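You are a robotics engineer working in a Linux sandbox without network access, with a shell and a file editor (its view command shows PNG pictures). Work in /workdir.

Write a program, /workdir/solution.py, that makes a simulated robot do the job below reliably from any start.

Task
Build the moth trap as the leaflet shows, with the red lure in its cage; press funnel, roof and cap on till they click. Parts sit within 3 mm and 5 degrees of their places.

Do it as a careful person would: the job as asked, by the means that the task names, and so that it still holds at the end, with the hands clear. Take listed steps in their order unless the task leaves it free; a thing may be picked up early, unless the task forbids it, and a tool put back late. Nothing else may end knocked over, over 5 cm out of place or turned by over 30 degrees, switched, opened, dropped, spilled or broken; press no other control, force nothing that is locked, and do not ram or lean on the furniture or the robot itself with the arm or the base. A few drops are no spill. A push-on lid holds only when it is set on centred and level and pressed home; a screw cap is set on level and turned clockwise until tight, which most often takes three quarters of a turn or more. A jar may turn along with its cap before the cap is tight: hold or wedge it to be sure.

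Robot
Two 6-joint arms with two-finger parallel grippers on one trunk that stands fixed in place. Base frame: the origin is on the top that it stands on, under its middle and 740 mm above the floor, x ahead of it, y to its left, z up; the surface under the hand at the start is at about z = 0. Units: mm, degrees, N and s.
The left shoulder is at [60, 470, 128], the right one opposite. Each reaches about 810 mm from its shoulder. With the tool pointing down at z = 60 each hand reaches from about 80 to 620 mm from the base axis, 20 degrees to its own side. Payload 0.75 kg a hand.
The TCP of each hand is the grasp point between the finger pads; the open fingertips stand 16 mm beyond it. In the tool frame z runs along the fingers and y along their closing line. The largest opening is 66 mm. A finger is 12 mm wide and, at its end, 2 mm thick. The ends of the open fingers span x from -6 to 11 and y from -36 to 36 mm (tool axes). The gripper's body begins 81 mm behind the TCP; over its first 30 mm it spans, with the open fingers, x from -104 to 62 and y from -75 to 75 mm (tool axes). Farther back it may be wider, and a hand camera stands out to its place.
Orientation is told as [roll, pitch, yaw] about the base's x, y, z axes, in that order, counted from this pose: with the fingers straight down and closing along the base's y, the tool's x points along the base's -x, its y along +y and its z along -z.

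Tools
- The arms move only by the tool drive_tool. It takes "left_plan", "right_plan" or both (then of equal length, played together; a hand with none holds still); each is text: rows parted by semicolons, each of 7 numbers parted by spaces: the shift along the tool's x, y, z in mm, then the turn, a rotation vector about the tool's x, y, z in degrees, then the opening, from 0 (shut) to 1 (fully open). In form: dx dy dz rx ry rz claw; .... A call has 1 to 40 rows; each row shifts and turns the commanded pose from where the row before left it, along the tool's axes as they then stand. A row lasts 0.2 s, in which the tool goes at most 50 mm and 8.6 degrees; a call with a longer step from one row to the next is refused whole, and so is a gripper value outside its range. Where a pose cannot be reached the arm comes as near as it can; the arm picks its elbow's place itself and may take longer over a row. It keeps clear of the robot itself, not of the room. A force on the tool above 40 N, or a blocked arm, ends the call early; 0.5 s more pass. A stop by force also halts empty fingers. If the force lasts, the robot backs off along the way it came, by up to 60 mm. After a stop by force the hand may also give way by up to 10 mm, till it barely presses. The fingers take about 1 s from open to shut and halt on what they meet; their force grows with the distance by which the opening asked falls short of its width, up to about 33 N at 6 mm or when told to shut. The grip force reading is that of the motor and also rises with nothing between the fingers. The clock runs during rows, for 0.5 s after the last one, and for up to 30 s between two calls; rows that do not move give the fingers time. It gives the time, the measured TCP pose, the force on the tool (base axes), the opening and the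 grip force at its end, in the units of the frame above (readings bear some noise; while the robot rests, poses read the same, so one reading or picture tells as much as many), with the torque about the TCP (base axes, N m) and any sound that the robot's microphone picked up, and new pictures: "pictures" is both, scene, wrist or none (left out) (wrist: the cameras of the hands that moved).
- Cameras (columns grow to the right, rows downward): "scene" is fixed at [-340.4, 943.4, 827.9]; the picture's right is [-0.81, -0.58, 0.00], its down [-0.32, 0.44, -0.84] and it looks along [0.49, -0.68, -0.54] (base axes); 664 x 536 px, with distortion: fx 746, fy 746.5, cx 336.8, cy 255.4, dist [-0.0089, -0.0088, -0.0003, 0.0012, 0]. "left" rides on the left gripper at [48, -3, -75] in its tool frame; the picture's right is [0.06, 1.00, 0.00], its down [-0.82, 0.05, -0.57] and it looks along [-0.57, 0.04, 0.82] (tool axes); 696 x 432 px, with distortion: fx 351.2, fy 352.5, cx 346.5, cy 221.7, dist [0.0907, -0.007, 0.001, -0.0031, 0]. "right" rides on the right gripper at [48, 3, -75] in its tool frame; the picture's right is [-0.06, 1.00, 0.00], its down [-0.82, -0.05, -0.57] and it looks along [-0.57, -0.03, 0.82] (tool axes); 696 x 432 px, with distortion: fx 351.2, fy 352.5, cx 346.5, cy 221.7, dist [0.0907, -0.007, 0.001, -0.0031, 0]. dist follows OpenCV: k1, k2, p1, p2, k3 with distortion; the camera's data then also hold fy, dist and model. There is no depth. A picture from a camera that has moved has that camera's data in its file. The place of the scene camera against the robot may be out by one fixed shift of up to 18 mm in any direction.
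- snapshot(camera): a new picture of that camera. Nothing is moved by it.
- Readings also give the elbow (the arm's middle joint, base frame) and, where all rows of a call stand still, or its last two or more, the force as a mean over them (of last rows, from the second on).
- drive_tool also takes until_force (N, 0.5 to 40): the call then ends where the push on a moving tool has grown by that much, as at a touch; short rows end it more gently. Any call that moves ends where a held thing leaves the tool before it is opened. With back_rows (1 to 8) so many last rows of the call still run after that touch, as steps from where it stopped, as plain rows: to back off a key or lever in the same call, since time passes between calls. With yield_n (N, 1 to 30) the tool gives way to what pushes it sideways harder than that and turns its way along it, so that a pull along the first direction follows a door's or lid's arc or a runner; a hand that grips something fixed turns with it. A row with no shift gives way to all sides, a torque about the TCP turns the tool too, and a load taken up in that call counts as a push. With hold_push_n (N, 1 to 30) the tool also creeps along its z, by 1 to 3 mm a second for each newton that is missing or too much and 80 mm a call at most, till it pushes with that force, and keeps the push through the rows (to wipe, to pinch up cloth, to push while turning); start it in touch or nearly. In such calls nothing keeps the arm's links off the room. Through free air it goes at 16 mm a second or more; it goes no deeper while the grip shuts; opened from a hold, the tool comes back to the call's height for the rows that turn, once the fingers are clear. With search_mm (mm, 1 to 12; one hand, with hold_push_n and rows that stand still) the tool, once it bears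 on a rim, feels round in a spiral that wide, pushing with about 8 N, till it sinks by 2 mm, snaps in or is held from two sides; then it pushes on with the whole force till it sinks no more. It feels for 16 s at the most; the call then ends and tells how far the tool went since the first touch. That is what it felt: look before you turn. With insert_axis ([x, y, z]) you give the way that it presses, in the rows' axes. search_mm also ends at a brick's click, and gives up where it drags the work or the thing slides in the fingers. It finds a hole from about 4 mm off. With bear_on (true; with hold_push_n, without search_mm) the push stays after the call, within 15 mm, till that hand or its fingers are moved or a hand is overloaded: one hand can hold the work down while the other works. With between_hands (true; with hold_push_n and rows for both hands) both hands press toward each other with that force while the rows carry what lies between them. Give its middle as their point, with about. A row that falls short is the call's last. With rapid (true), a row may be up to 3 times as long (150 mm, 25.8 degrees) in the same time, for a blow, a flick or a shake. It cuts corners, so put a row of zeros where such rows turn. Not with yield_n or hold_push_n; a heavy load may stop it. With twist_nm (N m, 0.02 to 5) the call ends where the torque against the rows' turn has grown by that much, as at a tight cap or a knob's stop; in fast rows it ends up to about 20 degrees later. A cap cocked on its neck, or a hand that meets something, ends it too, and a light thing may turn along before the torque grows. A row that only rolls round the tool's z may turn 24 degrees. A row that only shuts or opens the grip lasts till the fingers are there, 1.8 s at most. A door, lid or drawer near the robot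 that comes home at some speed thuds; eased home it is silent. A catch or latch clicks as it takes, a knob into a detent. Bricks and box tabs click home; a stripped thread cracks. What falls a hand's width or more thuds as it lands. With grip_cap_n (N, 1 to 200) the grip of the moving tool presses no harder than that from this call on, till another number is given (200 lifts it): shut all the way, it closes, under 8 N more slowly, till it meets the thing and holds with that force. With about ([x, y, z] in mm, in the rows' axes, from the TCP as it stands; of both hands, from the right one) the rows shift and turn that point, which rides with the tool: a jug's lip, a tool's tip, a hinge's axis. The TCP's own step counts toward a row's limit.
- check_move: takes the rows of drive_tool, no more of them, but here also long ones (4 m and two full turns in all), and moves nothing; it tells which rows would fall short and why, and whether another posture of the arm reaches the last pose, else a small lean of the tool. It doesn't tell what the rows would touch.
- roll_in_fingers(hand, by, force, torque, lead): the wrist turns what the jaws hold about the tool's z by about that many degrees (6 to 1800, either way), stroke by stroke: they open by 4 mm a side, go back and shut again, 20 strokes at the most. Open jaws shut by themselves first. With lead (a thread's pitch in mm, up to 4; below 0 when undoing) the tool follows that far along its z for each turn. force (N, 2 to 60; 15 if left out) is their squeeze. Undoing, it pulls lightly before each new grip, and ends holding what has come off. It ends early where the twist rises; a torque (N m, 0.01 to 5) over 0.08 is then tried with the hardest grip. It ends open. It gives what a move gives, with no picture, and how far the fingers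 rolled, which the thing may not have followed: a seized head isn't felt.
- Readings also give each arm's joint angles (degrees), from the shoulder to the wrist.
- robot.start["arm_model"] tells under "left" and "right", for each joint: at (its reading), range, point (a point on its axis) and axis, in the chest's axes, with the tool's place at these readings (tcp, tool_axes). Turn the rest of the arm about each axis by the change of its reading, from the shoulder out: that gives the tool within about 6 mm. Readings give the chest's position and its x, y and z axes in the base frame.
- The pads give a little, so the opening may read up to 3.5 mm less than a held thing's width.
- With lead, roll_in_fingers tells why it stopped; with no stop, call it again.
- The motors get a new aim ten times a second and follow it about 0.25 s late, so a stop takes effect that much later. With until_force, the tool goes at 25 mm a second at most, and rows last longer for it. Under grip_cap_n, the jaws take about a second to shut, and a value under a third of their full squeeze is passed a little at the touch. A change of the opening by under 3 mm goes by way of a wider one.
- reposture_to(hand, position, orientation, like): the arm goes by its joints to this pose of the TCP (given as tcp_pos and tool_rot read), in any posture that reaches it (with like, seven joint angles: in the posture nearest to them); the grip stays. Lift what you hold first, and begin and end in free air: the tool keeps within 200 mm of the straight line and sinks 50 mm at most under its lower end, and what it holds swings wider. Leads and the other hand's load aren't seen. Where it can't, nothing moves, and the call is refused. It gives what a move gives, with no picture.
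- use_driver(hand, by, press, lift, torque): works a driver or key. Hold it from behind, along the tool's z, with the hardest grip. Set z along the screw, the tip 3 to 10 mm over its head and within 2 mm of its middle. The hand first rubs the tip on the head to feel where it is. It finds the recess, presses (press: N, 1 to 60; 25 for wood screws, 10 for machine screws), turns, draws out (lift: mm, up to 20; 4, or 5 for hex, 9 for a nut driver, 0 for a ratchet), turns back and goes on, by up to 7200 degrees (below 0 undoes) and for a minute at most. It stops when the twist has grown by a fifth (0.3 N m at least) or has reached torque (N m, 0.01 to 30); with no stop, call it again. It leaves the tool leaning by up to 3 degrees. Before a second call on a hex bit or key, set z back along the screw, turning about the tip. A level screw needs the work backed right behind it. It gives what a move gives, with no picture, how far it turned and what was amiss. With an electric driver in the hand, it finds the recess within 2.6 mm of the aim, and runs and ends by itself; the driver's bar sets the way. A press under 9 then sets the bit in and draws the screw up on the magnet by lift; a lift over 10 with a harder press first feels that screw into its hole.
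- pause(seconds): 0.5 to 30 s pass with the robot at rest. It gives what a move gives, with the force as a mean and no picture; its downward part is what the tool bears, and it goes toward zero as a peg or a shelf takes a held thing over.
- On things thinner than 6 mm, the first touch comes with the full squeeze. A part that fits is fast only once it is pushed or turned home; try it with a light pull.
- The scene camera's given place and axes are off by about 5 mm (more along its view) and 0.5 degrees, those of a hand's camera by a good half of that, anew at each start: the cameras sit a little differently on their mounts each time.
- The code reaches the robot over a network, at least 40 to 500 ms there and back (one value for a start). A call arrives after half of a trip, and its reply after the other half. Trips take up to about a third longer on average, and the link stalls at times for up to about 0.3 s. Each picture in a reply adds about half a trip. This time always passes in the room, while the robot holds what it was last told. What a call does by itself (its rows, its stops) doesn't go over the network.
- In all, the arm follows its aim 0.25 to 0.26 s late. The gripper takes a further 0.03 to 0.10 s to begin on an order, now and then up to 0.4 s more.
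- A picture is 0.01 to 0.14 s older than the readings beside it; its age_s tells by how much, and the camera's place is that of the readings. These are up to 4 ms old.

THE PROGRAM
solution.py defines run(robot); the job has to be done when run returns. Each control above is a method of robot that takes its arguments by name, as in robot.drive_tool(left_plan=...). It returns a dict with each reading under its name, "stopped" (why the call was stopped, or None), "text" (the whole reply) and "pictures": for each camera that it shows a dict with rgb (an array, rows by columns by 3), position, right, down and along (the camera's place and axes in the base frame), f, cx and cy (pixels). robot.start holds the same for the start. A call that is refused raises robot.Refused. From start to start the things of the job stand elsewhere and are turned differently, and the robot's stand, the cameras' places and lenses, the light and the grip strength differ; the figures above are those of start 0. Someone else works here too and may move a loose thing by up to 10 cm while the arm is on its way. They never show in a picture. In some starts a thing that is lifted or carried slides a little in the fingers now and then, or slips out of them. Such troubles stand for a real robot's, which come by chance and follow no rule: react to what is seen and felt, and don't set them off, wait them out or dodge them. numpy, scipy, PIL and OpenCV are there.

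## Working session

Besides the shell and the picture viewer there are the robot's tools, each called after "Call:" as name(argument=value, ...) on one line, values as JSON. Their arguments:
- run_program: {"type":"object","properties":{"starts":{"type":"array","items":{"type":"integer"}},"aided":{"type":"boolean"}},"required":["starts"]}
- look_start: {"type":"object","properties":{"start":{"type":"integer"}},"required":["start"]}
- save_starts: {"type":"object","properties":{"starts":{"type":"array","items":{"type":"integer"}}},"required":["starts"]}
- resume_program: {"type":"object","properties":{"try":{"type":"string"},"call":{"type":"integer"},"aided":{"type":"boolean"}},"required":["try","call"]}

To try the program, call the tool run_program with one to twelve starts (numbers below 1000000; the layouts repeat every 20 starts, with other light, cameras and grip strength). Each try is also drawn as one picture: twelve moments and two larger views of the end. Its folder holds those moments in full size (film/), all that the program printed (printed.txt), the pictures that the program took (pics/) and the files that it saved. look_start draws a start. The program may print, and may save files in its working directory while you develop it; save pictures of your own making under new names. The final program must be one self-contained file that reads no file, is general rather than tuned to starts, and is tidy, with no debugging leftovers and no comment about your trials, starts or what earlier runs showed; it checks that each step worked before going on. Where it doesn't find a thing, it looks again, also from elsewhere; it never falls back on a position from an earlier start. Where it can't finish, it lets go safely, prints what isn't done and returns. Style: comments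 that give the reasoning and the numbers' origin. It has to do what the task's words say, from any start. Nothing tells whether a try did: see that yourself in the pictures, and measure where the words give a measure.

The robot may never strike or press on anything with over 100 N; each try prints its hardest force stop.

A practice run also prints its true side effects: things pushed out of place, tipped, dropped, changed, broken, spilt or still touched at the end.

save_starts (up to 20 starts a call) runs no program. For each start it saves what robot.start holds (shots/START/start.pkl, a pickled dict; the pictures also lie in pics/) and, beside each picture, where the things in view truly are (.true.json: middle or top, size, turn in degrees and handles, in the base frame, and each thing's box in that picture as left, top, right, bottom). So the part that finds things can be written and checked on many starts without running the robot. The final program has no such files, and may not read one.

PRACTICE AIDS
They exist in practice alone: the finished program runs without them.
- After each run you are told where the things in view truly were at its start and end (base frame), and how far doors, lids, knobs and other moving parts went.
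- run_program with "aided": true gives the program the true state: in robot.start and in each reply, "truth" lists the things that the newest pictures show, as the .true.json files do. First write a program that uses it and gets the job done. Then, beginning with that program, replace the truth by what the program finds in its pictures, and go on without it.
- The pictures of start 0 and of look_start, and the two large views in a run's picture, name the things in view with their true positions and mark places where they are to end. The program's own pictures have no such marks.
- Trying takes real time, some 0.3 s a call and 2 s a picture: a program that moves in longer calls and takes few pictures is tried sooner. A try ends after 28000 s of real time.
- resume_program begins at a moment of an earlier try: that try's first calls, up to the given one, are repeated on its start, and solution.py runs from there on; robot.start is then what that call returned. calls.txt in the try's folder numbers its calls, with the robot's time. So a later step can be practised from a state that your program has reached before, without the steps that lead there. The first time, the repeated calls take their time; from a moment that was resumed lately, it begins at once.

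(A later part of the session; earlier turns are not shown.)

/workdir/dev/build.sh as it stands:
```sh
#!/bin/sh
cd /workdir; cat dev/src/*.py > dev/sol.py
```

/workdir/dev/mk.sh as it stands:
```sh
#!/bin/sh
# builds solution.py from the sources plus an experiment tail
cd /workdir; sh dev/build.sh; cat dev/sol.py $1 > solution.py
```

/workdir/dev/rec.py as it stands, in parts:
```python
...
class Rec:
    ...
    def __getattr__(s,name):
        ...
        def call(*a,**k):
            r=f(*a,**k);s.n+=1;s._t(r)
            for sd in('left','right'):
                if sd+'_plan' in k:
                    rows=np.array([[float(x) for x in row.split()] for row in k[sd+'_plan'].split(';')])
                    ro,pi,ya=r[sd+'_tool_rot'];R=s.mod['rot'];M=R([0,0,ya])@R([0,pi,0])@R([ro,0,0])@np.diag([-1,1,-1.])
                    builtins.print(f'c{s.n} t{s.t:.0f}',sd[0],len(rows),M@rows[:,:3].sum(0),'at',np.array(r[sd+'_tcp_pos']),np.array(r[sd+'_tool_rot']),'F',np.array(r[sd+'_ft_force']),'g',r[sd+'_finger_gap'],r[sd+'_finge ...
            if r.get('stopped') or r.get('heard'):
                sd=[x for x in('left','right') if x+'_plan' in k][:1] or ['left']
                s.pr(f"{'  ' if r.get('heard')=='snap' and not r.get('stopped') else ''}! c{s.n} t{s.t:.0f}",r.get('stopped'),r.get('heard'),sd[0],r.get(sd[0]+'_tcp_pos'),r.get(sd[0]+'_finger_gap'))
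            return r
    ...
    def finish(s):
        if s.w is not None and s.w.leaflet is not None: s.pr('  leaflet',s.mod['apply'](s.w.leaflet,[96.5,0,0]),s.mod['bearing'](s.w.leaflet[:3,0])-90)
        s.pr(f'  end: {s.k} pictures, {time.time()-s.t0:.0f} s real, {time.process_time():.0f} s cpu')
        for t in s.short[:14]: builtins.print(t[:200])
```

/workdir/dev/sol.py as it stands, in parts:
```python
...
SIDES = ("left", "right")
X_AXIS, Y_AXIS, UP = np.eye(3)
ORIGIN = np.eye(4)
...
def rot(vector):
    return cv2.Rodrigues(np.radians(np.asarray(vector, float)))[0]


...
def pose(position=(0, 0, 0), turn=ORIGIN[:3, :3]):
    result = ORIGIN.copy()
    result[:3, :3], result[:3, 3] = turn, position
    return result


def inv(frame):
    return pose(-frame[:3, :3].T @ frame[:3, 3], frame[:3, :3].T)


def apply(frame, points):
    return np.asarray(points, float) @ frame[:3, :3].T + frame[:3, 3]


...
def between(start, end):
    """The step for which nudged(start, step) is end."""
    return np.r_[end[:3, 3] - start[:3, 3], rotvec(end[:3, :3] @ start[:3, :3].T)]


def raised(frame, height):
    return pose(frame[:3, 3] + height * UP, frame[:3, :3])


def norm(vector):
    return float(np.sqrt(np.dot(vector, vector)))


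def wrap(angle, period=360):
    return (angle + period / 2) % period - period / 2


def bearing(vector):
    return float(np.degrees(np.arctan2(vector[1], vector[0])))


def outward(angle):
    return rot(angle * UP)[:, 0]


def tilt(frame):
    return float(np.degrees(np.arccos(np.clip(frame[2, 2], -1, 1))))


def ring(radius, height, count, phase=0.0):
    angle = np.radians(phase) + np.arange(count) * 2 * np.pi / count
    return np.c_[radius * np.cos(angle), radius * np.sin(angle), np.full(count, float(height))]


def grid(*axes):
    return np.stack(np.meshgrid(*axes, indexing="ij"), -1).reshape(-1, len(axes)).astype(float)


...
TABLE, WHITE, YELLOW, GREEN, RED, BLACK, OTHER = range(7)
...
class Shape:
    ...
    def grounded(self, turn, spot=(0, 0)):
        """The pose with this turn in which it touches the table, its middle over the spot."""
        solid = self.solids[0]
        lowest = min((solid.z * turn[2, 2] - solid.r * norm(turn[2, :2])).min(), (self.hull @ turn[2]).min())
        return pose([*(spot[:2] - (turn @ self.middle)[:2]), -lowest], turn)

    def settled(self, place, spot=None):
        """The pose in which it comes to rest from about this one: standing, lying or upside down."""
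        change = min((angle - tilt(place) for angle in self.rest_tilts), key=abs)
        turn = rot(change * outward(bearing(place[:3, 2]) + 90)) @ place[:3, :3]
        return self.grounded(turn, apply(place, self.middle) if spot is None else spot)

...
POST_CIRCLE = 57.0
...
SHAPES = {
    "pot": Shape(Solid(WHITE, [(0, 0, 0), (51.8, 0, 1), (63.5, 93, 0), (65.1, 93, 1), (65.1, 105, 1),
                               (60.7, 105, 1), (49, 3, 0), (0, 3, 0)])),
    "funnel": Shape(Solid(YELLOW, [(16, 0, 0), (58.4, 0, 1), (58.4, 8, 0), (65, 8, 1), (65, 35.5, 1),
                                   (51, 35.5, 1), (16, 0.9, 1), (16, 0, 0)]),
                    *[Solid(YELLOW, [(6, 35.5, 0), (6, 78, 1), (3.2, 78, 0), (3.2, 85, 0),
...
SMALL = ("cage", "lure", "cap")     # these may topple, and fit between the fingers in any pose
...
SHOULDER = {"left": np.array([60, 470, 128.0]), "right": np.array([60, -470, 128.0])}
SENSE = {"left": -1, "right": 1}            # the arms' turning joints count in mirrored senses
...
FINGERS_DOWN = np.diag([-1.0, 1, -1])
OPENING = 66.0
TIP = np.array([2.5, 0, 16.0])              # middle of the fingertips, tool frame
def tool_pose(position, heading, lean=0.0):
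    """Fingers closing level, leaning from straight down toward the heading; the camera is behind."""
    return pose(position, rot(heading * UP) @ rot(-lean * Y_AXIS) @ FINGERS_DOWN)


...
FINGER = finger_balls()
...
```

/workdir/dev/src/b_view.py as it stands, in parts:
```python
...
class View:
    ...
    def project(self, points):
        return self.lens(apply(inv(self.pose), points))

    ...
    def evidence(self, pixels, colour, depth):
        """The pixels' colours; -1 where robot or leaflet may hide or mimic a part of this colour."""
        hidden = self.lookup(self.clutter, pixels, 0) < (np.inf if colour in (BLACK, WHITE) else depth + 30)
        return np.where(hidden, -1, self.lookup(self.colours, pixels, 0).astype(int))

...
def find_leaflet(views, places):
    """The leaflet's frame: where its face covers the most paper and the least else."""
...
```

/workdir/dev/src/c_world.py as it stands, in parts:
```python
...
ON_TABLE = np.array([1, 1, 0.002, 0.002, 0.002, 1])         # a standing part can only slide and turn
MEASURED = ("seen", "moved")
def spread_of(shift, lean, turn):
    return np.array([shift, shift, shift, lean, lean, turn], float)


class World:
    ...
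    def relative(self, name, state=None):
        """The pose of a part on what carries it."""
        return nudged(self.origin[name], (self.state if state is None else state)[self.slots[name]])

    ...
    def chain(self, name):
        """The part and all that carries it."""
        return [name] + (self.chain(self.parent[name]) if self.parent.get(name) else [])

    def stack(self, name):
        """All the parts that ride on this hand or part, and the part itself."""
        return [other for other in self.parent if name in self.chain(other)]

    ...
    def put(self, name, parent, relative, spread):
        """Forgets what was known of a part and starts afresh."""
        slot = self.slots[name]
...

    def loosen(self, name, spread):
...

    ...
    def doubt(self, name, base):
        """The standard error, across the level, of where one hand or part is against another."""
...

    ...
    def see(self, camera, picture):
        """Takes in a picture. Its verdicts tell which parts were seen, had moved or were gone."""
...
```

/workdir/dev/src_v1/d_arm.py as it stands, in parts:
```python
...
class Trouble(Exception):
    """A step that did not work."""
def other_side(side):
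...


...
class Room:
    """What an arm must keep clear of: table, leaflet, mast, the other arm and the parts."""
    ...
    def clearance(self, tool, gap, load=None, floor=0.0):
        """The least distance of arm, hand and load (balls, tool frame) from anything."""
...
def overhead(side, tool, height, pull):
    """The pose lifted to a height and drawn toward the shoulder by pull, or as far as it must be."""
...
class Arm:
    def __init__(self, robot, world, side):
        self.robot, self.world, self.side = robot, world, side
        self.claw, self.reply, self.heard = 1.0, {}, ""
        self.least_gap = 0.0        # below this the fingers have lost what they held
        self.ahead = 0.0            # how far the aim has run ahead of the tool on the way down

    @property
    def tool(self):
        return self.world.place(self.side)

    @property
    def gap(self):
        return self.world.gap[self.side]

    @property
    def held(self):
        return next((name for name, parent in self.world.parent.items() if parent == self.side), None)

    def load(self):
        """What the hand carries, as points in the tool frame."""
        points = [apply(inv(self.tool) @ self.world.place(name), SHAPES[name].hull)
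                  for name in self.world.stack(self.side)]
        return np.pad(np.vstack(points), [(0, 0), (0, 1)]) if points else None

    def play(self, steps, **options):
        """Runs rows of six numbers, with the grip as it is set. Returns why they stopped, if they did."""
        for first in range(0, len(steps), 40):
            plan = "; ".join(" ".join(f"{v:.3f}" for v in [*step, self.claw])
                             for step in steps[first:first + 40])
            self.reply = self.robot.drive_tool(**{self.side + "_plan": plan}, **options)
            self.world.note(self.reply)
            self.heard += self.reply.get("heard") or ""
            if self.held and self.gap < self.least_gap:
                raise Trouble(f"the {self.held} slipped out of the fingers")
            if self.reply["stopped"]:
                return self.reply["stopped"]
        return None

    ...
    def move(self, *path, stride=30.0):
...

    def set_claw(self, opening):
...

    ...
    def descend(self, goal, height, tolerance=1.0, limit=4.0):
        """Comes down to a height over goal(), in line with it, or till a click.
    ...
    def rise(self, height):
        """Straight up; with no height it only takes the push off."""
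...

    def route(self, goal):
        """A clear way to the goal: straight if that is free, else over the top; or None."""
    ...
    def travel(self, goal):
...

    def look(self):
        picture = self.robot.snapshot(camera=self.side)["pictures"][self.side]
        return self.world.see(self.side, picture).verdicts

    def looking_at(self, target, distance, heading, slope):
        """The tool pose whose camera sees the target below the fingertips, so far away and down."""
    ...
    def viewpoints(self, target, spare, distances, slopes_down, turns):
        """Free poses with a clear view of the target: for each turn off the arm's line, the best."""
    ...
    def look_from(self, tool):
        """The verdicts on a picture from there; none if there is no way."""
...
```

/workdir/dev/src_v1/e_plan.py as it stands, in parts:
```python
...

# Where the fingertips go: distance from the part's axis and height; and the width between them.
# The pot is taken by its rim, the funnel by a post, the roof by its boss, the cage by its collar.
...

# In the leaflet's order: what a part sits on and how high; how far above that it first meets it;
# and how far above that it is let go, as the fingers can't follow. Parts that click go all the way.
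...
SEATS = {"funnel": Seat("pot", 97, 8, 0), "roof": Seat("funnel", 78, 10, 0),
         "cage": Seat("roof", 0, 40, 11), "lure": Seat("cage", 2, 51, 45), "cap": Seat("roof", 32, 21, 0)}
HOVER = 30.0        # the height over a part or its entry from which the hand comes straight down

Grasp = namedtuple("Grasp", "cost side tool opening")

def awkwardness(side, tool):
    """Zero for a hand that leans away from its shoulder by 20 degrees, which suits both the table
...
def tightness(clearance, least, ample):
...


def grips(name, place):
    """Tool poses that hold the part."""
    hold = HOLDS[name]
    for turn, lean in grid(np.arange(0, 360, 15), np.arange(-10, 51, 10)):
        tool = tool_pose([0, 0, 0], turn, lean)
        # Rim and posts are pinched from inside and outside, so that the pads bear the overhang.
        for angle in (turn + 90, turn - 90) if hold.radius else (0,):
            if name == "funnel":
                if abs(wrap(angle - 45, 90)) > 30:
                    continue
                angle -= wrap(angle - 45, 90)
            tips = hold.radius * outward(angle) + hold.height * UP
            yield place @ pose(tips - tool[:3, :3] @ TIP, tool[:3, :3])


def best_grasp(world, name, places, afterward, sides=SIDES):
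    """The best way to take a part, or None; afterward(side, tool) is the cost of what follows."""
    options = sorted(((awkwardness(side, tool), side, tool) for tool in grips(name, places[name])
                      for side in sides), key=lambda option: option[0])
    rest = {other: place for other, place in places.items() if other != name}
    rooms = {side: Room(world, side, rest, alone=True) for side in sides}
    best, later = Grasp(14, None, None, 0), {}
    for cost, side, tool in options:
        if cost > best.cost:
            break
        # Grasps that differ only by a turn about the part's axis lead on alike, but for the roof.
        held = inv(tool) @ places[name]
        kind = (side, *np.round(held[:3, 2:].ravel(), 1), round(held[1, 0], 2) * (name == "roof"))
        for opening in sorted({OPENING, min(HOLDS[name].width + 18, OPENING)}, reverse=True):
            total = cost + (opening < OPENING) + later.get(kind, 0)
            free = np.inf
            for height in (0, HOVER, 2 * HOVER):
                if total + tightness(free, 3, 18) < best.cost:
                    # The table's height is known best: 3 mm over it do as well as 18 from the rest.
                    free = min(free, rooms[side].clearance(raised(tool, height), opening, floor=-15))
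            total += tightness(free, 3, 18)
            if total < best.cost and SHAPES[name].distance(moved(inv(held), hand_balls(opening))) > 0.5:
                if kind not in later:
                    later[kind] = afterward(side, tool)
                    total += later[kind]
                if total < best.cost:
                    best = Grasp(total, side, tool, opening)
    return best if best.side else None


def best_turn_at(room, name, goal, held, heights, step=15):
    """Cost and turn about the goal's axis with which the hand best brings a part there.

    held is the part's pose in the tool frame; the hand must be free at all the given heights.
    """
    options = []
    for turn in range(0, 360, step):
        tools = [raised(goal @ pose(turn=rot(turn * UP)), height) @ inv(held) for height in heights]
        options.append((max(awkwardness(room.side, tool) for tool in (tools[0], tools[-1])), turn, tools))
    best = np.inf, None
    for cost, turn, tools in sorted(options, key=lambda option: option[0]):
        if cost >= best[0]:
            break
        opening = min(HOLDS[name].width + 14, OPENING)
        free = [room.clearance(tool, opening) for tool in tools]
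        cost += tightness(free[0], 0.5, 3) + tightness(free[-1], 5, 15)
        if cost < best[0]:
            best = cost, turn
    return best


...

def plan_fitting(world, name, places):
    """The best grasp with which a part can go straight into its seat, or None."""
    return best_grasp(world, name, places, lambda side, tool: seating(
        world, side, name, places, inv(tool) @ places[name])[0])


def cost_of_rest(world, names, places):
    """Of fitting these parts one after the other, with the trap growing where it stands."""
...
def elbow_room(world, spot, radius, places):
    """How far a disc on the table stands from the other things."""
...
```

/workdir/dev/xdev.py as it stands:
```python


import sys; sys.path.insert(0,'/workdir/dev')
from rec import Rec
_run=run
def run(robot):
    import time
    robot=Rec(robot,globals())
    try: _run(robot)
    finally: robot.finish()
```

```bash
cd /workdir; export OMP_NUM_THREADS=1; python3 - <<'E'
def sub(p,a,b,n=1):
    s=open(p).read(); assert s.count(a)>=1,(p,a); open(p,'w').write(s.replace(a,b) if n==0 else s.replace(a,b,n))
E='dev/src/e_plan.py';D='dev/src/d_arm.py'
s=open(E).read()
i=s.index("# Where the fingertips go");j=s.index("# In the leaflet's order")
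s=s[:i]+'''# The spot that the pads pinch: its distance from the part's axis, its height and the part's width there.
# The pot is taken by its rim, the funnel by a post, the roof by its boss, the cage by its collar.
Hold = namedtuple("Hold", "radius height width")
HOLDS = {"pot": Hold(63, 95, 4.4), "funnel": Hold(POST_CIRCLE, 55, 12), "roof": Hold(0, 29, 42),
         "cage": Hold(0, 40, 31), "lure": Hold(0, 18, 13), "cap": Hold(0, 15, 42)}
PAD = TIP - 5 * UP      # the point of the pads that goes to that spot

'''+s[j:]
i=s.index("def grips(");j=s.index("def best_grasp(")
s=s[:i]+'''def grips(name, place):
    """Tool poses that hold the part. The gripper's body clears the table at leans of -40 to 50 degrees."""
    hold, lying = HOLDS[name], 45 < tilt(place) < 135
    turns = bearing(place[:3, 2]) + np.array([0, 180]) if lying else np.arange(0, 360, 15)
    for turn, lean in grid(turns, np.arange(-10 if tilt(place) < 45 else -40, 51, 10)):
        tool = tool_pose([0, 0, 0], turn, lean)
        if tilt(place) < 45:
            tool = pose(turn=place[:3, :3]) @ tool
        # Rim and posts are pinched from inside and outside, so that the pads bear the overhang.
        for angle in (turn + 90, turn - 90) if hold.radius else (0,):
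            if name == "funnel":
                if abs(wrap(angle - 45, 90)) > 30:
                    continue
                angle -= wrap(angle - 45, 90)
            tool[:3, 3] = apply(place, hold.radius * outward(angle) + hold.height * UP) - tool[:3, :3] @ PAD
            lowest = (apply(tool, FINGER[:, :3])[:, 2] - FINGER[:, 3]).min()
            yield raised(tool, max(1 - lowest, 0))


'''+s[j:]
i=s.index("def best_turn_at(");j=s.index("def plan_fitting(")
s=s[:i]+'''def best_turn_at(room, name, goal, held, heights, four_ways=False):
    """Cost and turn about the goal's axis with which the hand best brings a part there.

    held is the part's pose in the tool frame; the hand must be free at both heights over the goal.
    """
    options = []
    # One of the free turns lays the fingers' closing line along the goal's y, which is level.
    for turn in range(0, 360, 90) if four_ways else np.arange(90, 450, 15) - bearing(held[1, :3]):
        tools = [raised(goal @ pose(turn=rot(turn * UP)), height) @ inv(held) for height in heights]
        options.append((max(awkwardness(room.side, tool) for tool in tools), turn, tools))
    best, width = (np.inf, None), HOLDS[name].width
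    for cost, turn, (low, high) in sorted(options, key=lambda option: option[0]):
        if cost >= best[0]:
            break
        cost += tightness(room.clearance(high, width), 5, 15) + tightness(
            min(room.clearance(low, gap, floor=-2) for gap in (width, width + RELEASE)), 0.5, 3)
        if cost < best[0]:
            best = cost, turn
    return best


def seating(world, side, name, places, held):
    """Cost and turn for putting a held part in its seat. The roof fits in four turns only."""
    seat = SEATS[name]
    room = Room(world, side, {other: place for other, place in places.items() if other != name}, alone=True)
    return best_turn_at(room, name, places[seat.base] @ pose(seat.height * UP), held,
                        (seat.release, seat.entry + HOVER), name == "roof")


'''+s[j:]
s=s.replace('''hand comes straight down
''','''hand comes straight down
RELEASE = 14.0      # by how much the fingers open to let go
''')
s=s.replace("Grasp(14, None, None, 0)","Grasp(20, None, None, 0)")
open(E,'w').write(s)
sub(D,'''    def look(self):
        picture = self.robot.snapshot(camera=self.side)["pictures"][self.side]
        return self.world.see(self.side, picture).verdicts
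''','''    def look(self):
        """Takes a picture and returns the verdicts on it."""
        self.view = self.world.see(self.side, self.robot.snapshot(camera=self.side)["pictures"][self.side])
        return self.view.verdicts
''')
sub(D,'''self.claw, self.reply, self.heard = 1.0, {}, ""''','''self.claw, self.reply, self.heard, self.view = 1.0, {}, "", None''')
E
cat > dev/src/f_job.py <<'E'


# ----------------------------------------------------------------------------
# The job
# ----------------------------------------------------------------------------

def mirrored(side, position, heading, lean):
    """A tool pose that is given for the left arm, for either."""
    return tool_pose(np.multiply(position, [1, -SENSE[side], 1]), -SENSE[side] * heading, lean)


class Job:
    def __init__(self, robot):
        self.robot, self.world = robot, World(robot.start)
        self.arms = {side: Arm(robot, self.world, side) for side in SIDES}
        self.to_fit = list(SEATS)

    def other(self, arm):
        return self.arms[other_side(arm.side)]

    # ---- looking ----

    def park(self, *arms):
        """High up on the arm's own side, with its camera on the middle of the table."""
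        for arm in arms or 2 * list(self.arms.values()):    # twice, as one may be in the other's way
            rest = mirrored(arm.side, [190, 330, 340], -55, 20)
            if not arm.held and norm(between(arm.tool, rest)) > 25:
                arm.claw = 1.0
                arm.move(*arm.route(rest) or [])

    def overview(self):
        return self.world.see("scene", self.robot.snapshot(camera="scene")["pictures"]["scene"])

    def survey(self):
        """Looks the table over from above the leaflet's height, which also calibrates the arms."""
        for camera in ("scene", *SIDES):
            self.world.see(camera, self.robot.start["pictures"][camera])
        for arm in self.arms.values():
            arm.move(overhead(arm.side, arm.tool, 340, 60))
        views = []
        for arm in (self.arms["right"], self.arms["left"]):
            for position, heading, lean in (([300, 200, 340], -50, 15), ([170, 200, 340], -110, 0),
                                            ([200, 200, 340], 10, 25), ([190, 330, 340], -55, 20)):
                arm.travel(mirrored(arm.side, position, heading, lean))
                arm.look()
                views.append(arm.view)
        self.world.leaflet = find_leaflet([*views, self.overview()], self.world.places())

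    def known(self, name):
        return name in self.world.parent and self.world.chain(name)[-1] not in self.world.lost

    def free_arms(self, spot):
        """The nearer first."""
        return sorted((arm for arm in self.arms.values() if not arm.held),
                      key=lambda arm: norm(spot - SHOULDER[arm.side]))

    def find(self, name):
        """Unless the part's place is known, looks for it: first where it was, then everywhere."""
        if self.known(name):
            return
        near = self.world.place(name)[:3, 3] * [1, 1, 0] if name in self.world.parent else 250 * X_AXIS
        self.park()
        self.overview()
        spots = sorted(grid([60, 260, 460], [-330, -110, 110, 330], [0]), key=lambda spot: norm(spot - near))
        for turns, slopes_down in (([0, 30, -30], [70, 55]), ([-50, 50, 0], [50, 80])):
            for spot in [near, *spots]:
                if self.known(name):
                    return
                arm = self.free_arms(spot)[0]
                self.park(self.other(arm))
                for tool in islice(arm.viewpoints(spot, 120, [380, 440, 320], slopes_down, turns), 1):
                    arm.look_from(tool)
        if not self.known(name):
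            raise Trouble(f"the {name} is nowhere to be seen")

    def inspect(self, name):
        """Looks at a part from near by till it is seen to stand still."""
        shape = SHAPES[name]
        for turn in (0, 35, -35, 70, -70):
            self.find(name)
            target = apply(self.world.place(name), shape.middle)
            for arm in self.free_arms(target):
                tool = next(arm.viewpoints(target, shape.radius + shape.height / 2,
                                           [240, 300, 360], [60, 75, 45], [turn]), None)
                if tool is not None:
                    verdict = arm.look_from(tool).get(name)
                    if verdict == "seen" or verdict == "moved" and arm.look().get(name) == "seen":
                        return
                    if turn:
                        self.world.lost.add(self.world.chain(name)[-1])
                    break
        raise Trouble(f"there is no good view of the {name}")

    # ---- taking and putting down ----

    def take(self, name, plan):
        """Grips a part as plan() advises and lifts it. Returns the arm, or None if there is no plan."""
        world, width = self.world, HOLDS[name].width
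        for attempt in range(4):
            self.find(name)
            if attempt or tilt(world.place(name)) > 45:
                self.inspect(name)
            grasp = plan()
            print("   plan", name, grasp and (round(grasp.cost, 1), grasp.side, round(tilt(grasp.tool @ pose(turn=FINGERS_DOWN))), round(tilt(world.place(name))), grasp.opening))  # DEV
            if grasp is None:
                return None
            arm = self.arms[grasp.side]
            self.park(self.other(arm))
            if self.reach_for(arm, name, grasp):
                arm.set_claw(0)
                # The pads give by up to 3.5 mm; the pot's rim is only 4 mm thick.
                if max(width - 5, 1.5) < arm.gap < width + 4:
                    root = world.chain(name)[-1]
                    world.put(root, arm.side, inv(arm.tool) @ world.place(root), spread_of(1.5, 3, 3))
                    arm.least_gap = max(width - 6, 1.5)
                    arm.rise(HOVER)
                    arm.look()
                    return arm
                print(f"The fingers missed the {name}.")
                arm.set_claw(grasp.opening)
            arm.rise(max(grasp.tool[2, 3] + 2 * HOVER - arm.tool[2, 3], 0))
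            arm.claw = 1.0
        raise Trouble(f"the {name} could not be gripped")

    def reach_for(self, arm, name, grasp):
        """Brings the open fingers round a part, looking on the way whether it is still there."""
        hold = inv(self.world.place(name)) @ grasp.tool

        def goal():
            return self.world.place(name) @ hold

        arm.claw, arm.heard = 1.0, ""
        arm.travel(raised(goal(), 2 * HOVER))
        self.world.loosen(self.world.chain(name)[-1], spread_of(1.5, 1, 1))
        if arm.look().get(name) != "seen" or norm(between(goal(), grasp.tool)) > 10:
            return False
        arm.claw = grasp.opening / OPENING
        for height in (HOVER, 0):
            if not arm.descend(goal, height, tolerance=1 + height / 15, limit=10):
                print("Blocked at", round(arm.tool[2, 3] - goal()[2, 3], 1), arm.push)  # DEV
                return False
            verdict = arm.look().get(name)
            if verdict in ("moved", "gone") or height and verdict is None:
                return False
        return arm.descend(goal, 0, tolerance=1.5, limit=10)

    def let_go(self, arm, name, parent, relative, spread):
        """Takes the push off, opens the fingers a little and draws the hand up."""
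        held = arm.held
        arm.rise(0)
        self.world.put(held, parent, relative, spread)
        arm.set_claw(HOLDS[name].width + RELEASE)
        arm.rise(2 * HOVER)
        arm.set_claw(OPENING)

    def put_down(self, arm, name, stand):
        """Sets what the hand holds by this part on the table, in that pose but for a turn about its axis."""
        world, root = self.world, arm.held
        self.measure_held(arm, name)
        turn = best_turn_at(Room(world, arm.side, alone=True), name, stand, world.relative(root), (0, HOVER))[1]
        if turn is None:
            raise Trouble(f"the {name} can't be put down there")

        def goal():
            return stand @ pose(turn=rot(turn * UP)) @ inv(world.relative(root))

        arm.heard = ""
        arm.travel(raised(goal(), HOVER))
        world.loosen(root, spread_of(1.5, 2, 2))
        arm.look()
        arm.descend(goal, -6, tolerance=3, limit=2)     # till the table stops it
        self.let_go(arm, name, None, SHAPES[root].settled(world.place(root)), spread_of(4, 1, 4) * ON_TABLE)
        arm.look()

    def measure_held(self, arm, name):
        """How the part hangs in the fingers, seen by the other hand if this one can't tell."""
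        other, target = self.other(arm), apply(self.world.place(name), SHAPES[name].middle)
        if arm.look().get(name) not in MEASURED:
            for tool in islice(other.viewpoints(target, SHAPES[name].radius + 40, [280, 340, 420, 520],
                                                [35, 50], [0, 30, -30]), 2):
                if other.look_from(tool).get(name) in MEASURED:
                    break
        self.park(other)

    def stands(self, root):
        """Poses on free spots of the table for a part: upright, and on its side if it has toppled."""
        world, shape = self.world, SHAPES[root]
        place, joined = world.place(root), world.stack(root)
        others = {name: at for name, at in world.places().items() if name not in joined}
        radius = SHAPES["roof" if root == "pot" else root].radius
        turns = [rot(bearing(place[:3, 0]) * UP)] * (tilt(place) < 135)
        if tilt(place) > 45:
            turns += [rot(turn * UP) @ rot(shape.rest_tilts[1] * Y_AXIS) for turn in range(0, 360, 45)]
        # The trap belongs between the arms; loose parts on their own side of it, well away.
        favourite = [270, 0] if root == "pot" else [260, 200 * np.sign(place[1, 3])]
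        rated, spots = [], []
        for spot in grid(np.arange(120, 461, 20), np.arange(-300, 301, 20)):
            room = elbow_room(world, spot, radius, others)
            if room > 12:
                rated.append((norm((spot - favourite) * [0.5, 1]) - 2 * min(room, 70 if root == "pot" else 110),
                              spot))
        for _, spot in sorted(rated, key=lambda item: item[0]):
            if all(norm(spot - other) > 45 for other in spots):
                spots.append(spot)
        return [shape.grounded(turn, spot) for spot in spots[:4 if len(turns) == 1 else 2] for turn in turns]

    def rearrange(self, name, to_fit, gain=0):
        """Carries a part, or the trap, to where these parts are easier to fit by at least gain.

        Tells whether it did.
        """
        world, root = self.world, self.world.chain(name)[-1]
        joined, places = world.stack(root), world.places()
        now, options = cost_of_rest(world, to_fit, places), []
        for stand in self.stands(root) if now > gain + 2 else []:
            after = {part: stand @ inv(places[root]) @ places[part] for part in joined}
            options.append((cost_of_rest(world, to_fit, {**places, **after}), stand))
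        # The trap is carried by its topmost part that is fast.
        handle = [part for part in joined if part == root or part not in SMALL][-1]
        for cost, stand in sorted(options, key=lambda option: option[0]):
            if cost >= now - gain:
                break

            def plan():
                places = world.places()
                rest = {part: place for part, place in places.items() if part not in joined}
                return best_grasp(world, handle, places, lambda side, tool: best_turn_at(
                    Room(world, side, rest, alone=True), handle, stand, inv(tool) @ places[root], (0, HOVER))[0])

            print("   rearrange", handle, round(now, 1), round(cost, 1), stand[:3, 3], stand[:3, 2])  # DEV
            arm = self.take(handle, plan)
            if arm:
                self.put_down(arm, handle, stand)
                return True
        return False

    # ---- fitting ----

    def sight(self, arm, name, fresh):
        """Looks with both hands till it is sure where the held part is against its seat."""
        world, seat, other = self.world, SEATS[name], self.other(arm)
        world.loosen(name, spread_of(1.5, 2, 2))
        world.loosen("pot", spread_of(2, 1, 2))
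        arm.look()
        if not fresh:
            other.look()
        target = apply(world.place(seat.base), (seat.height + seat.entry + 10) * UP)
        views = other.viewpoints(target, 90, [230, 270, 320, 400], [33, 22, 45], [35, -35, 0, 60, -60, 18, -18])
        for count, tool in enumerate(islice(views, 4)):
            if "pot" in world.lost or world.doubt(name, seat.base) < 0.6 and (count or not fresh):
                break
            other.look_from(tool)
        print("   doubt", round(world.doubt(name, seat.base), 2), between(ORIGIN, world.relative(name)))  # DEV
        return "pot" not in world.lost and world.doubt(name, seat.base) < 1.5

    def line_up(self, arm, name):
        """Holds the part just over its entry. Returns the seat, on its base, and the hand's goal."""
        world, seat = self.world, SEATS[name]
        for _ in range(4):
            self.find("pot")
            turn = seating(world, arm.side, name, world.places(), world.relative(name))[1]
            if turn is None:
                raise Trouble(f"the {name} can't be brought to its seat as it is held")
            home = pose(seat.height * UP, rot(turn * UP))

            def goal():
                return world.place(seat.base) @ home @ inv(world.relative(name))

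            if norm(between(arm.tool, raised(goal(), seat.entry + HOVER))) > 25:
                self.park(self.other(arm))
            arm.travel(raised(goal(), seat.entry + HOVER))
            for fresh, height in ((True, seat.entry + 7), (False, seat.entry + 3)):
                before = goal()
                if not (self.sight(arm, name, fresh) and norm(between(before, goal())) < (15 if fresh else 5)
                        and arm.descend(goal, height, tolerance=0.7)):
                    print("   again", fresh, between(before, goal()), round(arm.ahead, 1))  # DEV
                    break
            else:
                return home, goal
            arm.rise(max(goal()[2, 3] + seat.entry + HOVER - arm.tool[2, 3], 0))
        raise Trouble(f"the {name} could not be lined up with its seat")

    def insert(self, arm, name):
        """Lowers the held part into its seat, presses it till it clicks if it is to, and lets go."""
        world, seat = self.world, SEATS[name]
        for _ in range(3):
            arm.heard = ""
            home, goal = self.line_up(arm, name)
            free = arm.descend(goal, seat.release or 3)
            height = arm.tool[2, 3] - goal()[2, 3]
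            print("   down", free, round(height, 1), round(arm.ahead, 1), arm.push, arm.heard)  # DEV
            # A part that has missed its opening stands at least 8 mm too high.
            if not seat.release and height < 5.5:
                arm.descend(goal, -8, tolerance=3, limit=22)
                print("   pressed", round(arm.tool[2, 3] - goal()[2, 3], 1), round(arm.ahead, 1), arm.push, arm.heard)  # DEV
            if "snap" in arm.heard or seat.release and (free or height < seat.entry - 3):
                self.let_go(arm, name, seat.base, home, spread_of(2, 2, 2))
                world.loosen("pot", spread_of(2, 1, 2))
                return home
            print(f"The {name} did not go in; trying again.")
            arm.rise(seat.entry + HOVER - height)
        raise Trouble(f"the {name} does not go into its seat")

    def lure_shows(self, arm):
        """Whether red shows down in the cage; None if no hand gets a view into it."""
        shows = None
        for watcher in (arm, self.other(arm)):
            mouth = self.world.place("cage") @ pose(SHAPES["cage"].height * UP)
            for tool in islice(watcher.viewpoints(mouth[:3, 3], 15, [130, 170], [84, 76],
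                                                  [0, 45, -45, 90, -90, 135, -135]), 2):
                self.park(self.other(watcher))
                if watcher.look_from(tool):
                    bore = np.vstack([ring(radius, SHAPES["cage"].height, 4 * radius) for radius in range(1, 10)])
                    seen = watcher.view.evidence(watcher.view.project(apply(self.world.place("cage"), bore)), RED, 50)
                    print("   red", round((seen == RED).mean(), 2), round((seen >= 0).mean(), 2))  # DEV
                    if (seen == RED).mean() > 0.08:
                        return True
                    shows = False
        return shows

    def check(self, arm, name, home):
        """Whether the part sits in its seat now that it is let go."""
        world, other = self.world, self.other(arm)
        verdicts = [arm.look().get(name), other.look().get(name)]
        if name == "lure":
            return not any(verdict in MEASURED for verdict in verdicts) and self.lure_shows(arm) is not False
        target = apply(world.place(name), SHAPES[name].height * UP)
        for tool in islice(other.viewpoints(target, 90, [230, 300], [45, 33], [0, 35, -35]), 3):
            if any(verdict in MEASURED for verdict in verdicts):
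                break
            verdicts.append(other.look_from(tool).get(name))
        off = between(home, world.relative(name))
        print("   seated", verdicts, off)  # DEV
        # A click is proof enough unless a picture speaks against it.
        seen = any(verdict in MEASURED for verdict in verdicts) or not SEATS[name].release
        return seen and world.parent[name] is not None and norm(off[:3]) < 3 and norm(off[3:5]) < 5

    def fit(self, name):
        world, seat = self.world, SEATS[name]
        self.find("pot")
        arm = next((arm for arm in self.arms.values() if arm.held == name), None)
        for _ in range(3):
            arm = arm or self.take(name, lambda: plan_fitting(world, name, world.places()))
            if arm:
                break
            # No hand can bring it straight to its seat: it, the trap or a neighbour has to move.
            movable = sorted(["pot", *self.to_fit], key=lambda part: norm((world.place(part) - world.place(name))[:2, 3]))
            if not any(self.rearrange(part, [name]) for part in movable):
                break
        if not arm:
            raise Trouble(f"there is no way to bring the {name} to its seat")
        home = self.insert(arm, name)
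        if not self.check(arm, name, home):
            self.lose(name)
            raise Trouble(f"the {name} is not in its seat")
        world.put(name, seat.base, home, spread_of(0.2, 0.1, 0.2))

    def lose(self, name):
        """Until it is seen again, the part is taken to lie on the table below its last place."""
        self.world.put(name, None, SHAPES[name].settled(self.world.place(name)), spread_of(20, 1, 20) * ON_TABLE)
        self.world.lost.add(name)

    def recover(self):
        """Empties the hands after a step that failed."""
        for arm in self.arms.values():
            root = arm.held
            if root and arm.gap < arm.least_gap:
                self.lose(root)
                arm.set_claw(OPENING)
                arm.rise(HOVER)
                arm.look()
            elif root:
                arm.rise(HOVER)
                handle = min(self.world.stack(root), key=lambda part: abs(HOLDS[part].width - arm.gap))
                room = Room(self.world, arm.side, alone=True)
                cost, stand = min(((best_turn_at(room, handle, stand, self.world.relative(root), (0, HOVER))[0], stand)
                                   for stand in self.stands(root)), key=lambda option: option[0])
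                self.put_down(arm, handle, stand)

    def build(self):
        for _ in range(10):
            try:
                self.recover()
                if self.world.leaflet is None:
                    self.survey()
                for name in SHAPES:
                    self.find(name)
                if len(self.to_fit) == len(SEATS):
                    self.rearrange("pot", self.to_fit, gain=4)
                while self.to_fit:
                    print("STEP", self.to_fit[0])  # DEV
                    self.fit(self.to_fit[0])
                    self.to_fit.pop(0)
                self.park()
                print("The trap is built.")
                return
            except (Trouble, self.robot.Refused) as trouble:
                print(f"Trouble: {trouble}.")
        print("Not fitted:", ", ".join(self.to_fit))


def run(robot):
    Job(robot).build()
E
sh dev/mk.sh dev/xdev.py; cat dev/t14.py; time python3 dev/t14.py "[1,5,7]"
```

```text
from viz import *
import json,glob,sys,time
def layout(s):
    st=pickle.load(open(f'shots/{s}/start.pkl','rb'));T={}
    for f in glob.glob(f'shots/{s}/pics/*.true.json'): T.update({tname(t):t for t in json.load(open(f))['things']})
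    w=World(st)
    if 'leaflet' in T:
        L=T['leaflet'];w.leaflet=pose([L['centre'][0],L['centre'][1],0],rot((L['yaw']+90)*UP))@pose([-96.5,0,0])
    return w,{n:pose([*T[n]['centre'][:2],0],rot(T[n]['yaw']*UP)) for n in SHAPES if n in T}
if __name__=='__main__':
  for s in eval(sys.argv[1]):
    w,P=layout(s);t=time.time();out=[];Q=dict(P)
    for n in SEATS:
        if n not in Q: out.append(n+' ?');Q[n]=None
        else:
            g=plan_fitting(w,n,{k:v for k,v in Q.items() if v is not None});out.append(f'{n} {g.side[0]}{g.cost:.1f}' if g else n+' NONE')
        Q[n]=Q[SEATS[n].base]@pose(SEATS[n].height*UP)
    g=best_grasp(w,'pot',P,lambda *a:0)
    print(s,P['pot'][:2,3],f'pot {g.side[0]}{g.cost:.1f}' if g else 'pot NONE',*out,f'{time.time()-t:.1f}s')
1 [518.  -6.] pot r0.8 funnel l2.9 roof r4.6 cage r5.2 lure r5.2 cap r5.0 2.9s
5 [194. 127.] pot r0.0 funnel l0.1 roof r3.4 cage l0.3 lure NONE cap l3.4 3.6s
7 [345. 126.] pot l0.2 funnel l0.3 roof l4.3 cage l0.4 lure l0.4 cap l6.6 2.9s
real	0m10.993s
user	0m10.180s
sys	0m0.224s
```

```bash
cd /workdir; python3 - <<'E'
def sub(p,a,b,n=1):
    s=open(p).read(); assert s.count(a)>=1,(p,a); open(p,'w').write(s.replace(a,b) if n==0 else s.replace(a,b,n))
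F='dev/src/f_job.py';D='dev/src/d_arm.py'
sub(F,"""        handle = [part for part in joined if part == root or part not in SMALL][-1]
""","""        handle = [part for part in SHAPES if part == root or part in joined and part not in SMALL][-1]
""")
sub(F,"""                    arm.least_gap = max(width - 6, 1.5)
""","""                    arm.handle = name
""")
sub(F,"""            if root and arm.gap < arm.least_gap:""","""            if arm.slipped:""")
sub(F,"""                handle = min(self.world.stack(root), key=lambda part: abs(HOLDS[part].width - arm.gap))
""","""                handle = arm.handle
""")
sub(D,"""        self.least_gap = 0.0        # below this the fingers have lost what they held
""","""        self.handle = None          # the part by which it holds its load
""")
sub(D,"""            if self.held and self.gap < self.least_gap:""","""            if self.slipped:""")
sub(D,"""    def load(self):""","""    @property
    def slipped(self):
        return self.held is not None and self.gap < max(HOLDS[self.handle].width - 6, 1.5)

    def load(self):""")
sub('dev/rec.py',"for t in s.short[:14]: builtins.print(t[:200])","for t in s.short[:10]: builtins.print(t[:130].replace('; the commanded pose is now the measured one',''))")
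sub('dev/rec.py',"r.get('stopped'),r.get('heard'),sd[0]","(r.get('stopped') or '').split(';')[0] or None,r.get('heard'),sd[0]")
E
sh dev/mk.sh dev/xdev.py
```

```text
(no output)
```

Call:
run_program(starts=[1,3,5,6,7,8,9,10], aided=true)

```text
start 1: the program ran to its end; ended at 1300 s after 822 calls; force stops 0; side effects: trap lure is still touched; picture: runs/013_start1/film.png
truly, at the start (base frame, mm): trap pot middle [518.0, -6.0, 53.0], turned -81.0 degrees; lure cage middle [225.0, 157.0, 27.0], turned -89.0 degrees; moth lure middle [323.0, 185.0, 11.0], turned -119.0 degrees; trap funnel middle [272.0, 343.0, 44.0], turned -162.0 degrees; trap roof middle [306.0, -197.0, 20.0], turned 4.0 degrees; trap cap middle [389.0, 133.0, 13.0], turned -95.0 degrees; trap leaflet middle [617.0, 421.0, 133.0], turned -90.0 degrees
truly, at the end (base frame, mm): trap pot middle [207.0, -3.0, 53.0], turned -49.0 degrees; moth lure middle [207.0, -1.0, 379.0], turned -152.0 degrees; trap funnel middle [207.0, -3.0, 141.0], turned 155.0 degrees; trap roof middle [207.0, -3.0, 195.0], turned 65.0 degrees; trap cap middle [389.0, 133.0, 13.0], turned -95.0 degrees
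[c34] Blocked at 6.9 -0.1
[c55] Blocked at 7.8 -1.1
[c78] Blocked at 6.2 -0.1
[c108] Trouble: the pot could not be gripped.
[c127] Blocked at 9.9 0.5
[c153] Blocked at 7.3 -0.6
[c181] Blocked at 4.4 0.2
[c207] Blocked at 1.2 0.5
[c208] Trouble: the pot could not be gripped.
[c220] Blocked at 19.4 0.3

start 3: the program ran to its end; ended at 529 s after 249 calls; force stops 0; side effects: trap roof is still touched; picture: runs/013_start3/film.png
truly, at the start (base frame, mm): trap pot middle [103.0, 143.0, 53.0], turned -11.0 degrees; lure cage middle [377.0, 104.0, 27.0], turned 26.0 degrees; moth lure middle [351.0, -56.0, 11.0], turned -100.0 degrees; trap funnel middle [323.0, 359.0, 44.0], turned -77.0 degrees; trap roof middle [393.0, -280.0, 20.0], turned 132.0 degrees; trap cap middle [278.0, 2.0, 13.0], turned -3.0 degrees; trap leaflet middle [598.0, 362.0, 133.0], turned -92.0 degrees
truly, at the end (base frame, mm): trap pot middle [103.0, 142.0, 53.0], turned -11.0 degrees; lure cage middle [377.0, 104.0, 27.0], turned 26.0 degrees; moth lure middle [351.0, -56.0, 11.0], turned -100.0 degrees; trap funnel middle [103.0, 142.0, 141.0], turned -137.0 degrees; trap roof middle [105.0, 138.0, 307.0], turned -138.0 degrees; trap cap middle [278.0, 2.0, 13.0], turned -3.0 degrees
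[c221] Trouble: the roof could not be lined up with its seat.
[c224] Trouble: the roof can't be put down there.
[c229] Trouble: the roof can't be put down there.
[c231] Trouble: the roof can't be put down there.
[c236] Trouble: the roof can't be put down there.
[c238] Trouble: the roof can't be put down there.
[c240] Trouble: the roof can't be put down there.
[c245] Trouble: the roof can't be put down there.
[c247] Trouble: the roof can't be put down there.
[c249] Trouble: the roof can't be put down there.

start 5: the program crashed; ended at 505 s after 291 calls; force stops 0; side effects: trap roof is still touched; picture: runs/013_start5/film.png
truly, at the start (base frame, mm): trap pot middle [194.0, 127.0, 53.0], turned 70.0 degrees; lure cage middle [432.0, -29.0, 27.0], turned -79.0 degrees; moth lure middle [314.0, 143.0, 11.0], turned 113.0 degrees; trap funnel middle [259.0, 355.0, 44.0], turned 166.0 degrees; trap roof middle [321.0, -245.0, 20.0], turned 94.0 degrees; trap cap middle [73.0, -84.0, 13.0], turned 130.0 degrees; trap leaflet middle [513.0, 324.0, 133.0], turned -96.0 degrees
truly, at the end (base frame, mm): trap pot middle [262.0, -5.0, 53.0], turned 71.0 degrees; lure cage middle [432.0, -29.0, 27.0], turned -79.0 degrees; moth lure middle [314.0, 143.0, 11.0], turned 113.0 degrees; trap funnel middle [262.0, -5.0, 141.0], turned 139.0 degrees; trap roof middle [265.0, -3.0, 237.0], turned 139.0 degrees; trap cap middle [73.0, -84.0, 13.0], turned 130.0 degrees; trap leaflet middle [513.0, 324.0, 133.0], turned -96.0 degrees
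out of the fingers.
[c229] Trouble: the roof slipped out of the fingers.
[c260] ! c260 t460 stopped in row 4 (right hand): the held thing left the tool None right [316.4, -252.3, 60.2] 0.1
[c260] Trouble: the roof slipped out of the fingers.
Traceback (most recent call last):
  File "solution.py", line 1814, in run
    try: _run(robot)
         ~~~~^^^^^^^
  File "solution.py", line 1805, in run
    Job(robot).build()
    ~~~~~~~~~~~~~~~~^^
  File "solution.py", line 1794, in build
    self.fit(self.to_fit[0])
    ~~~~~~~~^^^^^^^^^^^^^^^^
  File "solution.py", line 1754, in fit
    home = self.insert(arm, name)
  File "solution.py", line 1690, in insert
    home, goal = self.line_up(arm, name)
                 ~~~~~~~~~~~~^^^^^^^^^^^
  File "solution.py", line 1676, in line_up
    if not (self.sight(arm, name, fresh) and norm(between(before, goal())) < (15 if fresh else 5)
            ~~~~~~~~~~^^^^^^^^^^^^^^^^^^
  File "solution.py", line 1646, in sight
    arm.look()
    ~~~~~~~~^^
  File "solution.py", line 1233, in look
    self.view = self.world.see(self.side, self.robot.snapshot(camera=self.side)["pictures"][self.side])
                ~~~~~~~~~~~~~~^^^^^^^^^^^^^^^^^^^^^^^^^^^^^^^^^^^^^^^^^^^^^^^^^^^^^^^^^^^^^^^^^^^^^^^^^
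  File "/workdir/dev/rec.py", line 16, in see
    v=W._see(w,camera,pic,*a,**k)
  File "solution.py", line 906, in see
    view.verdicts[name] = self.track(view, name)
                          ~~~~~~~~~~^^^^^^^^^^^^
  File "solution.py", line 947, in track
    fit = fit_edges(view, name, start, others, spread)
  File "solution.py", line 649, in fit_edges
    edges = visible_edges(view, name, fitted, others)
  File "solution.py", line 610, in visible_edges
    sets = [solid.edges(eye, spacing) for solid in SHAPES[name].solids]
            ~~~~~~~~~~~^^^^^^^^^^^^^^
  File "solution.py", line 144, in edges
    return np.vstack(points) + self.at, np.vstack(tangents)
           ~~~~~~~~~^^^^^^^^
ValueError: need at least one array to concatenate

start 6: the program ran to its end; ended at 971 s after 552 calls; force stops 0; side effects: none; picture: runs/013_start6/film.png
truly, at the start (base frame, mm): trap pot middle [349.0, 143.0, 53.0], turned -110.0 degrees; lure cage middle [198.0, 143.0, 27.0], turned 45.0 degrees; moth lure middle [16.0, 117.0, 11.0], turned 51.0 degrees; trap funnel middle [272.0, 391.0, 44.0], turned 127.0 degrees; trap roof middle [259.0, -247.0, 20.0], turned -27.0 degrees; trap cap middle [205.0, -32.0, 13.0], turned -6.0 degrees; trap leaflet middle [567.0, 374.0, 133.0], turned -90.0 degrees
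truly, at the end (base frame, mm): trap pot middle [346.0, 149.0, 53.0], turned -111.0 degrees; trap funnel middle [346.0, 149.0, 141.0], turned 95.0 degrees; trap roof middle [346.0, 149.0, 195.0], turned 5.0 degrees; trap cap middle [346.0, 149.0, 220.0], turned 67.0 degrees
[c231] Trouble: the roof could not be lined up with its seat.
[c552] The trap is built.

start 7: the program ran to its end; ended at 2715 s after 894 calls; force stops 0; side effects: none; picture: runs/013_start7/film.png
truly, at the start (base frame, mm): trap pot middle [345.0, 126.0, 53.0], turned 100.0 degrees; lure cage middle [281.0, -82.0, 27.0], turned -41.0 degrees; moth lure middle [173.0, 120.0, 11.0], turned -80.0 degrees; trap funnel middle [376.0, 349.0, 44.0], turned -114.0 degrees; trap roof middle [428.0, -105.0, 20.0], turned -129.0 degrees; trap cap middle [490.0, 113.0, 13.0], turned 178.0 degrees; trap leaflet middle [624.0, 420.0, 133.0], turned -88.0 degrees
truly, at the end (base frame, mm): trap pot middle [300.0, 57.0, 53.0], turned 89.0 degrees; lure cage middle [281.0, -82.0, 27.0], turned -41.0 degrees; moth lure middle [173.0, 120.0, 11.0], turned -80.0 degrees; trap funnel middle [300.0, 57.0, 141.0], turned -163.0 degrees; trap roof middle [300.0, 57.0, 197.0], turned -73.0 degrees; trap cap middle [490.0, 113.0, 13.0], turned 178.0 degrees
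[c263] Trouble: the roof slipped out of the fingers.
[c336] Trouble: the roof is nowhere to be seen.
[c407] Trouble: the roof is nowhere to be seen.
[c476] Trouble: the roof is nowhere to be seen.
[c545] Trouble: the roof is nowhere to be seen.
[c614] Trouble: the roof is nowhere to be seen.
[c683] Trouble: the roof is nowhere to be seen.
[c752] Trouble: the roof is nowhere to be seen.
[c823] Trouble: the roof is nowhere to be seen.
[c894] Trouble: the roof is nowhere to be seen.

start 8: the program ran to its end; ended at 588 s after 334 calls; force stops 0; side effects: trap cage is still touched; picture: runs/013_start8/film.png
truly, at the start (base frame, mm): trap pot middle [157.0, 47.0, 53.0], turned 106.0 degrees; lure cage middle [111.0, -193.0, 27.0], turned 136.0 degrees; moth lure middle [386.0, 93.0, 11.0], turned -18.0 degrees; trap funnel middle [219.0, 245.0, 44.0], turned -69.0 degrees; trap roof middle [303.0, -225.0, 20.0], turned -103.0 degrees; trap cap middle [286.0, 22.0, 13.0], turned 99.0 degrees; trap leaflet middle [546.0, 188.0, 133.0], turned -86.0 degrees
truly, at the end (base frame, mm): trap pot middle [156.0, 46.0, 53.0], turned 106.0 degrees; lure cage middle [155.0, 39.0, 326.0], turned 161.0 degrees; moth lure middle [386.0, 93.0, 11.0], turned -18.0 degrees; trap funnel middle [156.0, 46.0, 141.0], turned -95.0 degrees; trap roof middle [156.0, 46.0, 195.0], turned -95.0 degrees; trap cap middle [286.0, 22.0, 13.0], turned 99.0 degrees; trap leaflet middle [546.0, 188.0, 133.0], turned -86.0 degrees
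[c314] Trouble: the cage could not be lined up with its seat.
[c318] Trouble: the cage can't be put down there.
[c320] Trouble: the cage can't be put down there.
[c322] Trouble: the cage can't be put down there.
[c324] Trouble: the cage can't be put down there.
[c326] Trouble: the cage can't be put down there.
[c328] Trouble: the cage can't be put down there.
[c330] Trouble: the cage can't be put down there.
[c332] Trouble: the cage can't be put down there.
[c334] Trouble: the cage can't be put down there.

start 9: the program ran to its end; ended at 670 s after 360 calls; force stops 0; side effects: trap cage is still touched; picture: runs/013_start9/film.png
truly, at the start (base frame, mm): trap pot middle [405.0, 82.0, 53.0], turned -109.0 degrees; lure cage middle [175.0, -187.0, 27.0], turned 36.0 degrees; moth lure middle [272.0, 33.0, 11.0], turned -96.0 degrees; trap funnel middle [297.0, 339.0, 44.0], turned 2.0 degrees; trap roof middle [466.0, -220.0, 20.0], turned -77.0 degrees; trap cap middle [379.0, -47.0, 13.0], turned 101.0 degrees; trap leaflet middle [609.0, 316.0, 133.0], turned -88.0 degrees
truly, at the end (base frame, mm): trap pot middle [158.0, 26.0, 53.0], turned -123.0 degrees; lure cage middle [157.0, 24.0, 338.0], turned 42.0 degrees; moth lure middle [272.0, 33.0, 11.0], turned -96.0 degrees; trap funnel middle [158.0, 26.0, 141.0], turned -48.0 degrees; trap roof middle [158.0, 26.0, 195.0], turned -48.0 degrees; trap cap middle [379.0, -47.0, 13.0], turned 101.0 degrees
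[c340] Trouble: the cage could not be lined up with its seat.
[c344] Trouble: the cage can't be put down there.
[c346] Trouble: the cage can't be put down there.
[c348] Trouble: the cage can't be put down there.
[c350] Trouble: the cage can't be put down there.
[c352] Trouble: the cage can't be put down there.
[c354] Trouble: the cage can't be put down there.
[c356] Trouble: the cage can't be put down there.
[c358] Trouble: the cage can't be put down there.
[c360] Trouble: the cage can't be put down there.

start 10: the program ran to its end; ended at 1035 s after 718 calls; force stops 0; side effects: none; picture: runs/013_start10/film.png
truly, at the start (base frame, mm): trap pot middle [193.0, 132.0, 53.0], turned 84.0 degrees; lure cage middle [143.0, 7.0, 27.0], turned -148.0 degrees; moth lure middle [151.0, 232.0, 11.0], turned 0.0 degrees; trap funnel middle [3.0, 261.0, 44.0], turned -100.0 degrees; trap roof middle [125.0, -169.0, 20.0], turned -124.0 degrees; trap cap middle [316.0, 92.0, 13.0], turned -30.0 degrees; trap leaflet middle [453.0, 400.0, 133.0], turned -88.0 degrees
truly, at the end (base frame, mm): trap pot middle [331.0, -76.0, 53.0], turned 69.0 degrees; trap funnel middle [331.0, -76.0, 141.0], turned -66.0 degrees; trap roof middle [331.0, -76.0, 195.0], turned -156.0 degrees; trap cap middle [331.0, -76.0, 220.0], turned -49.0 degrees; trap leaflet middle [453.0, 400.0, 133.0], turned -88.0 degrees
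[c135] The funnel did not go in; trying again.
[c246] The roof did not go in; trying again.
[c344] The cage did not go in; trying again.
[c408] Trouble: the lure could not be gripped.
[c556] The cap did not go in; trying again.
[c594] The cap did not go in; trying again.
[c628] The cap did not go in; trying again.
[c629] Trouble: the cap does not go into its seat.
[c718] The trap is built.
```

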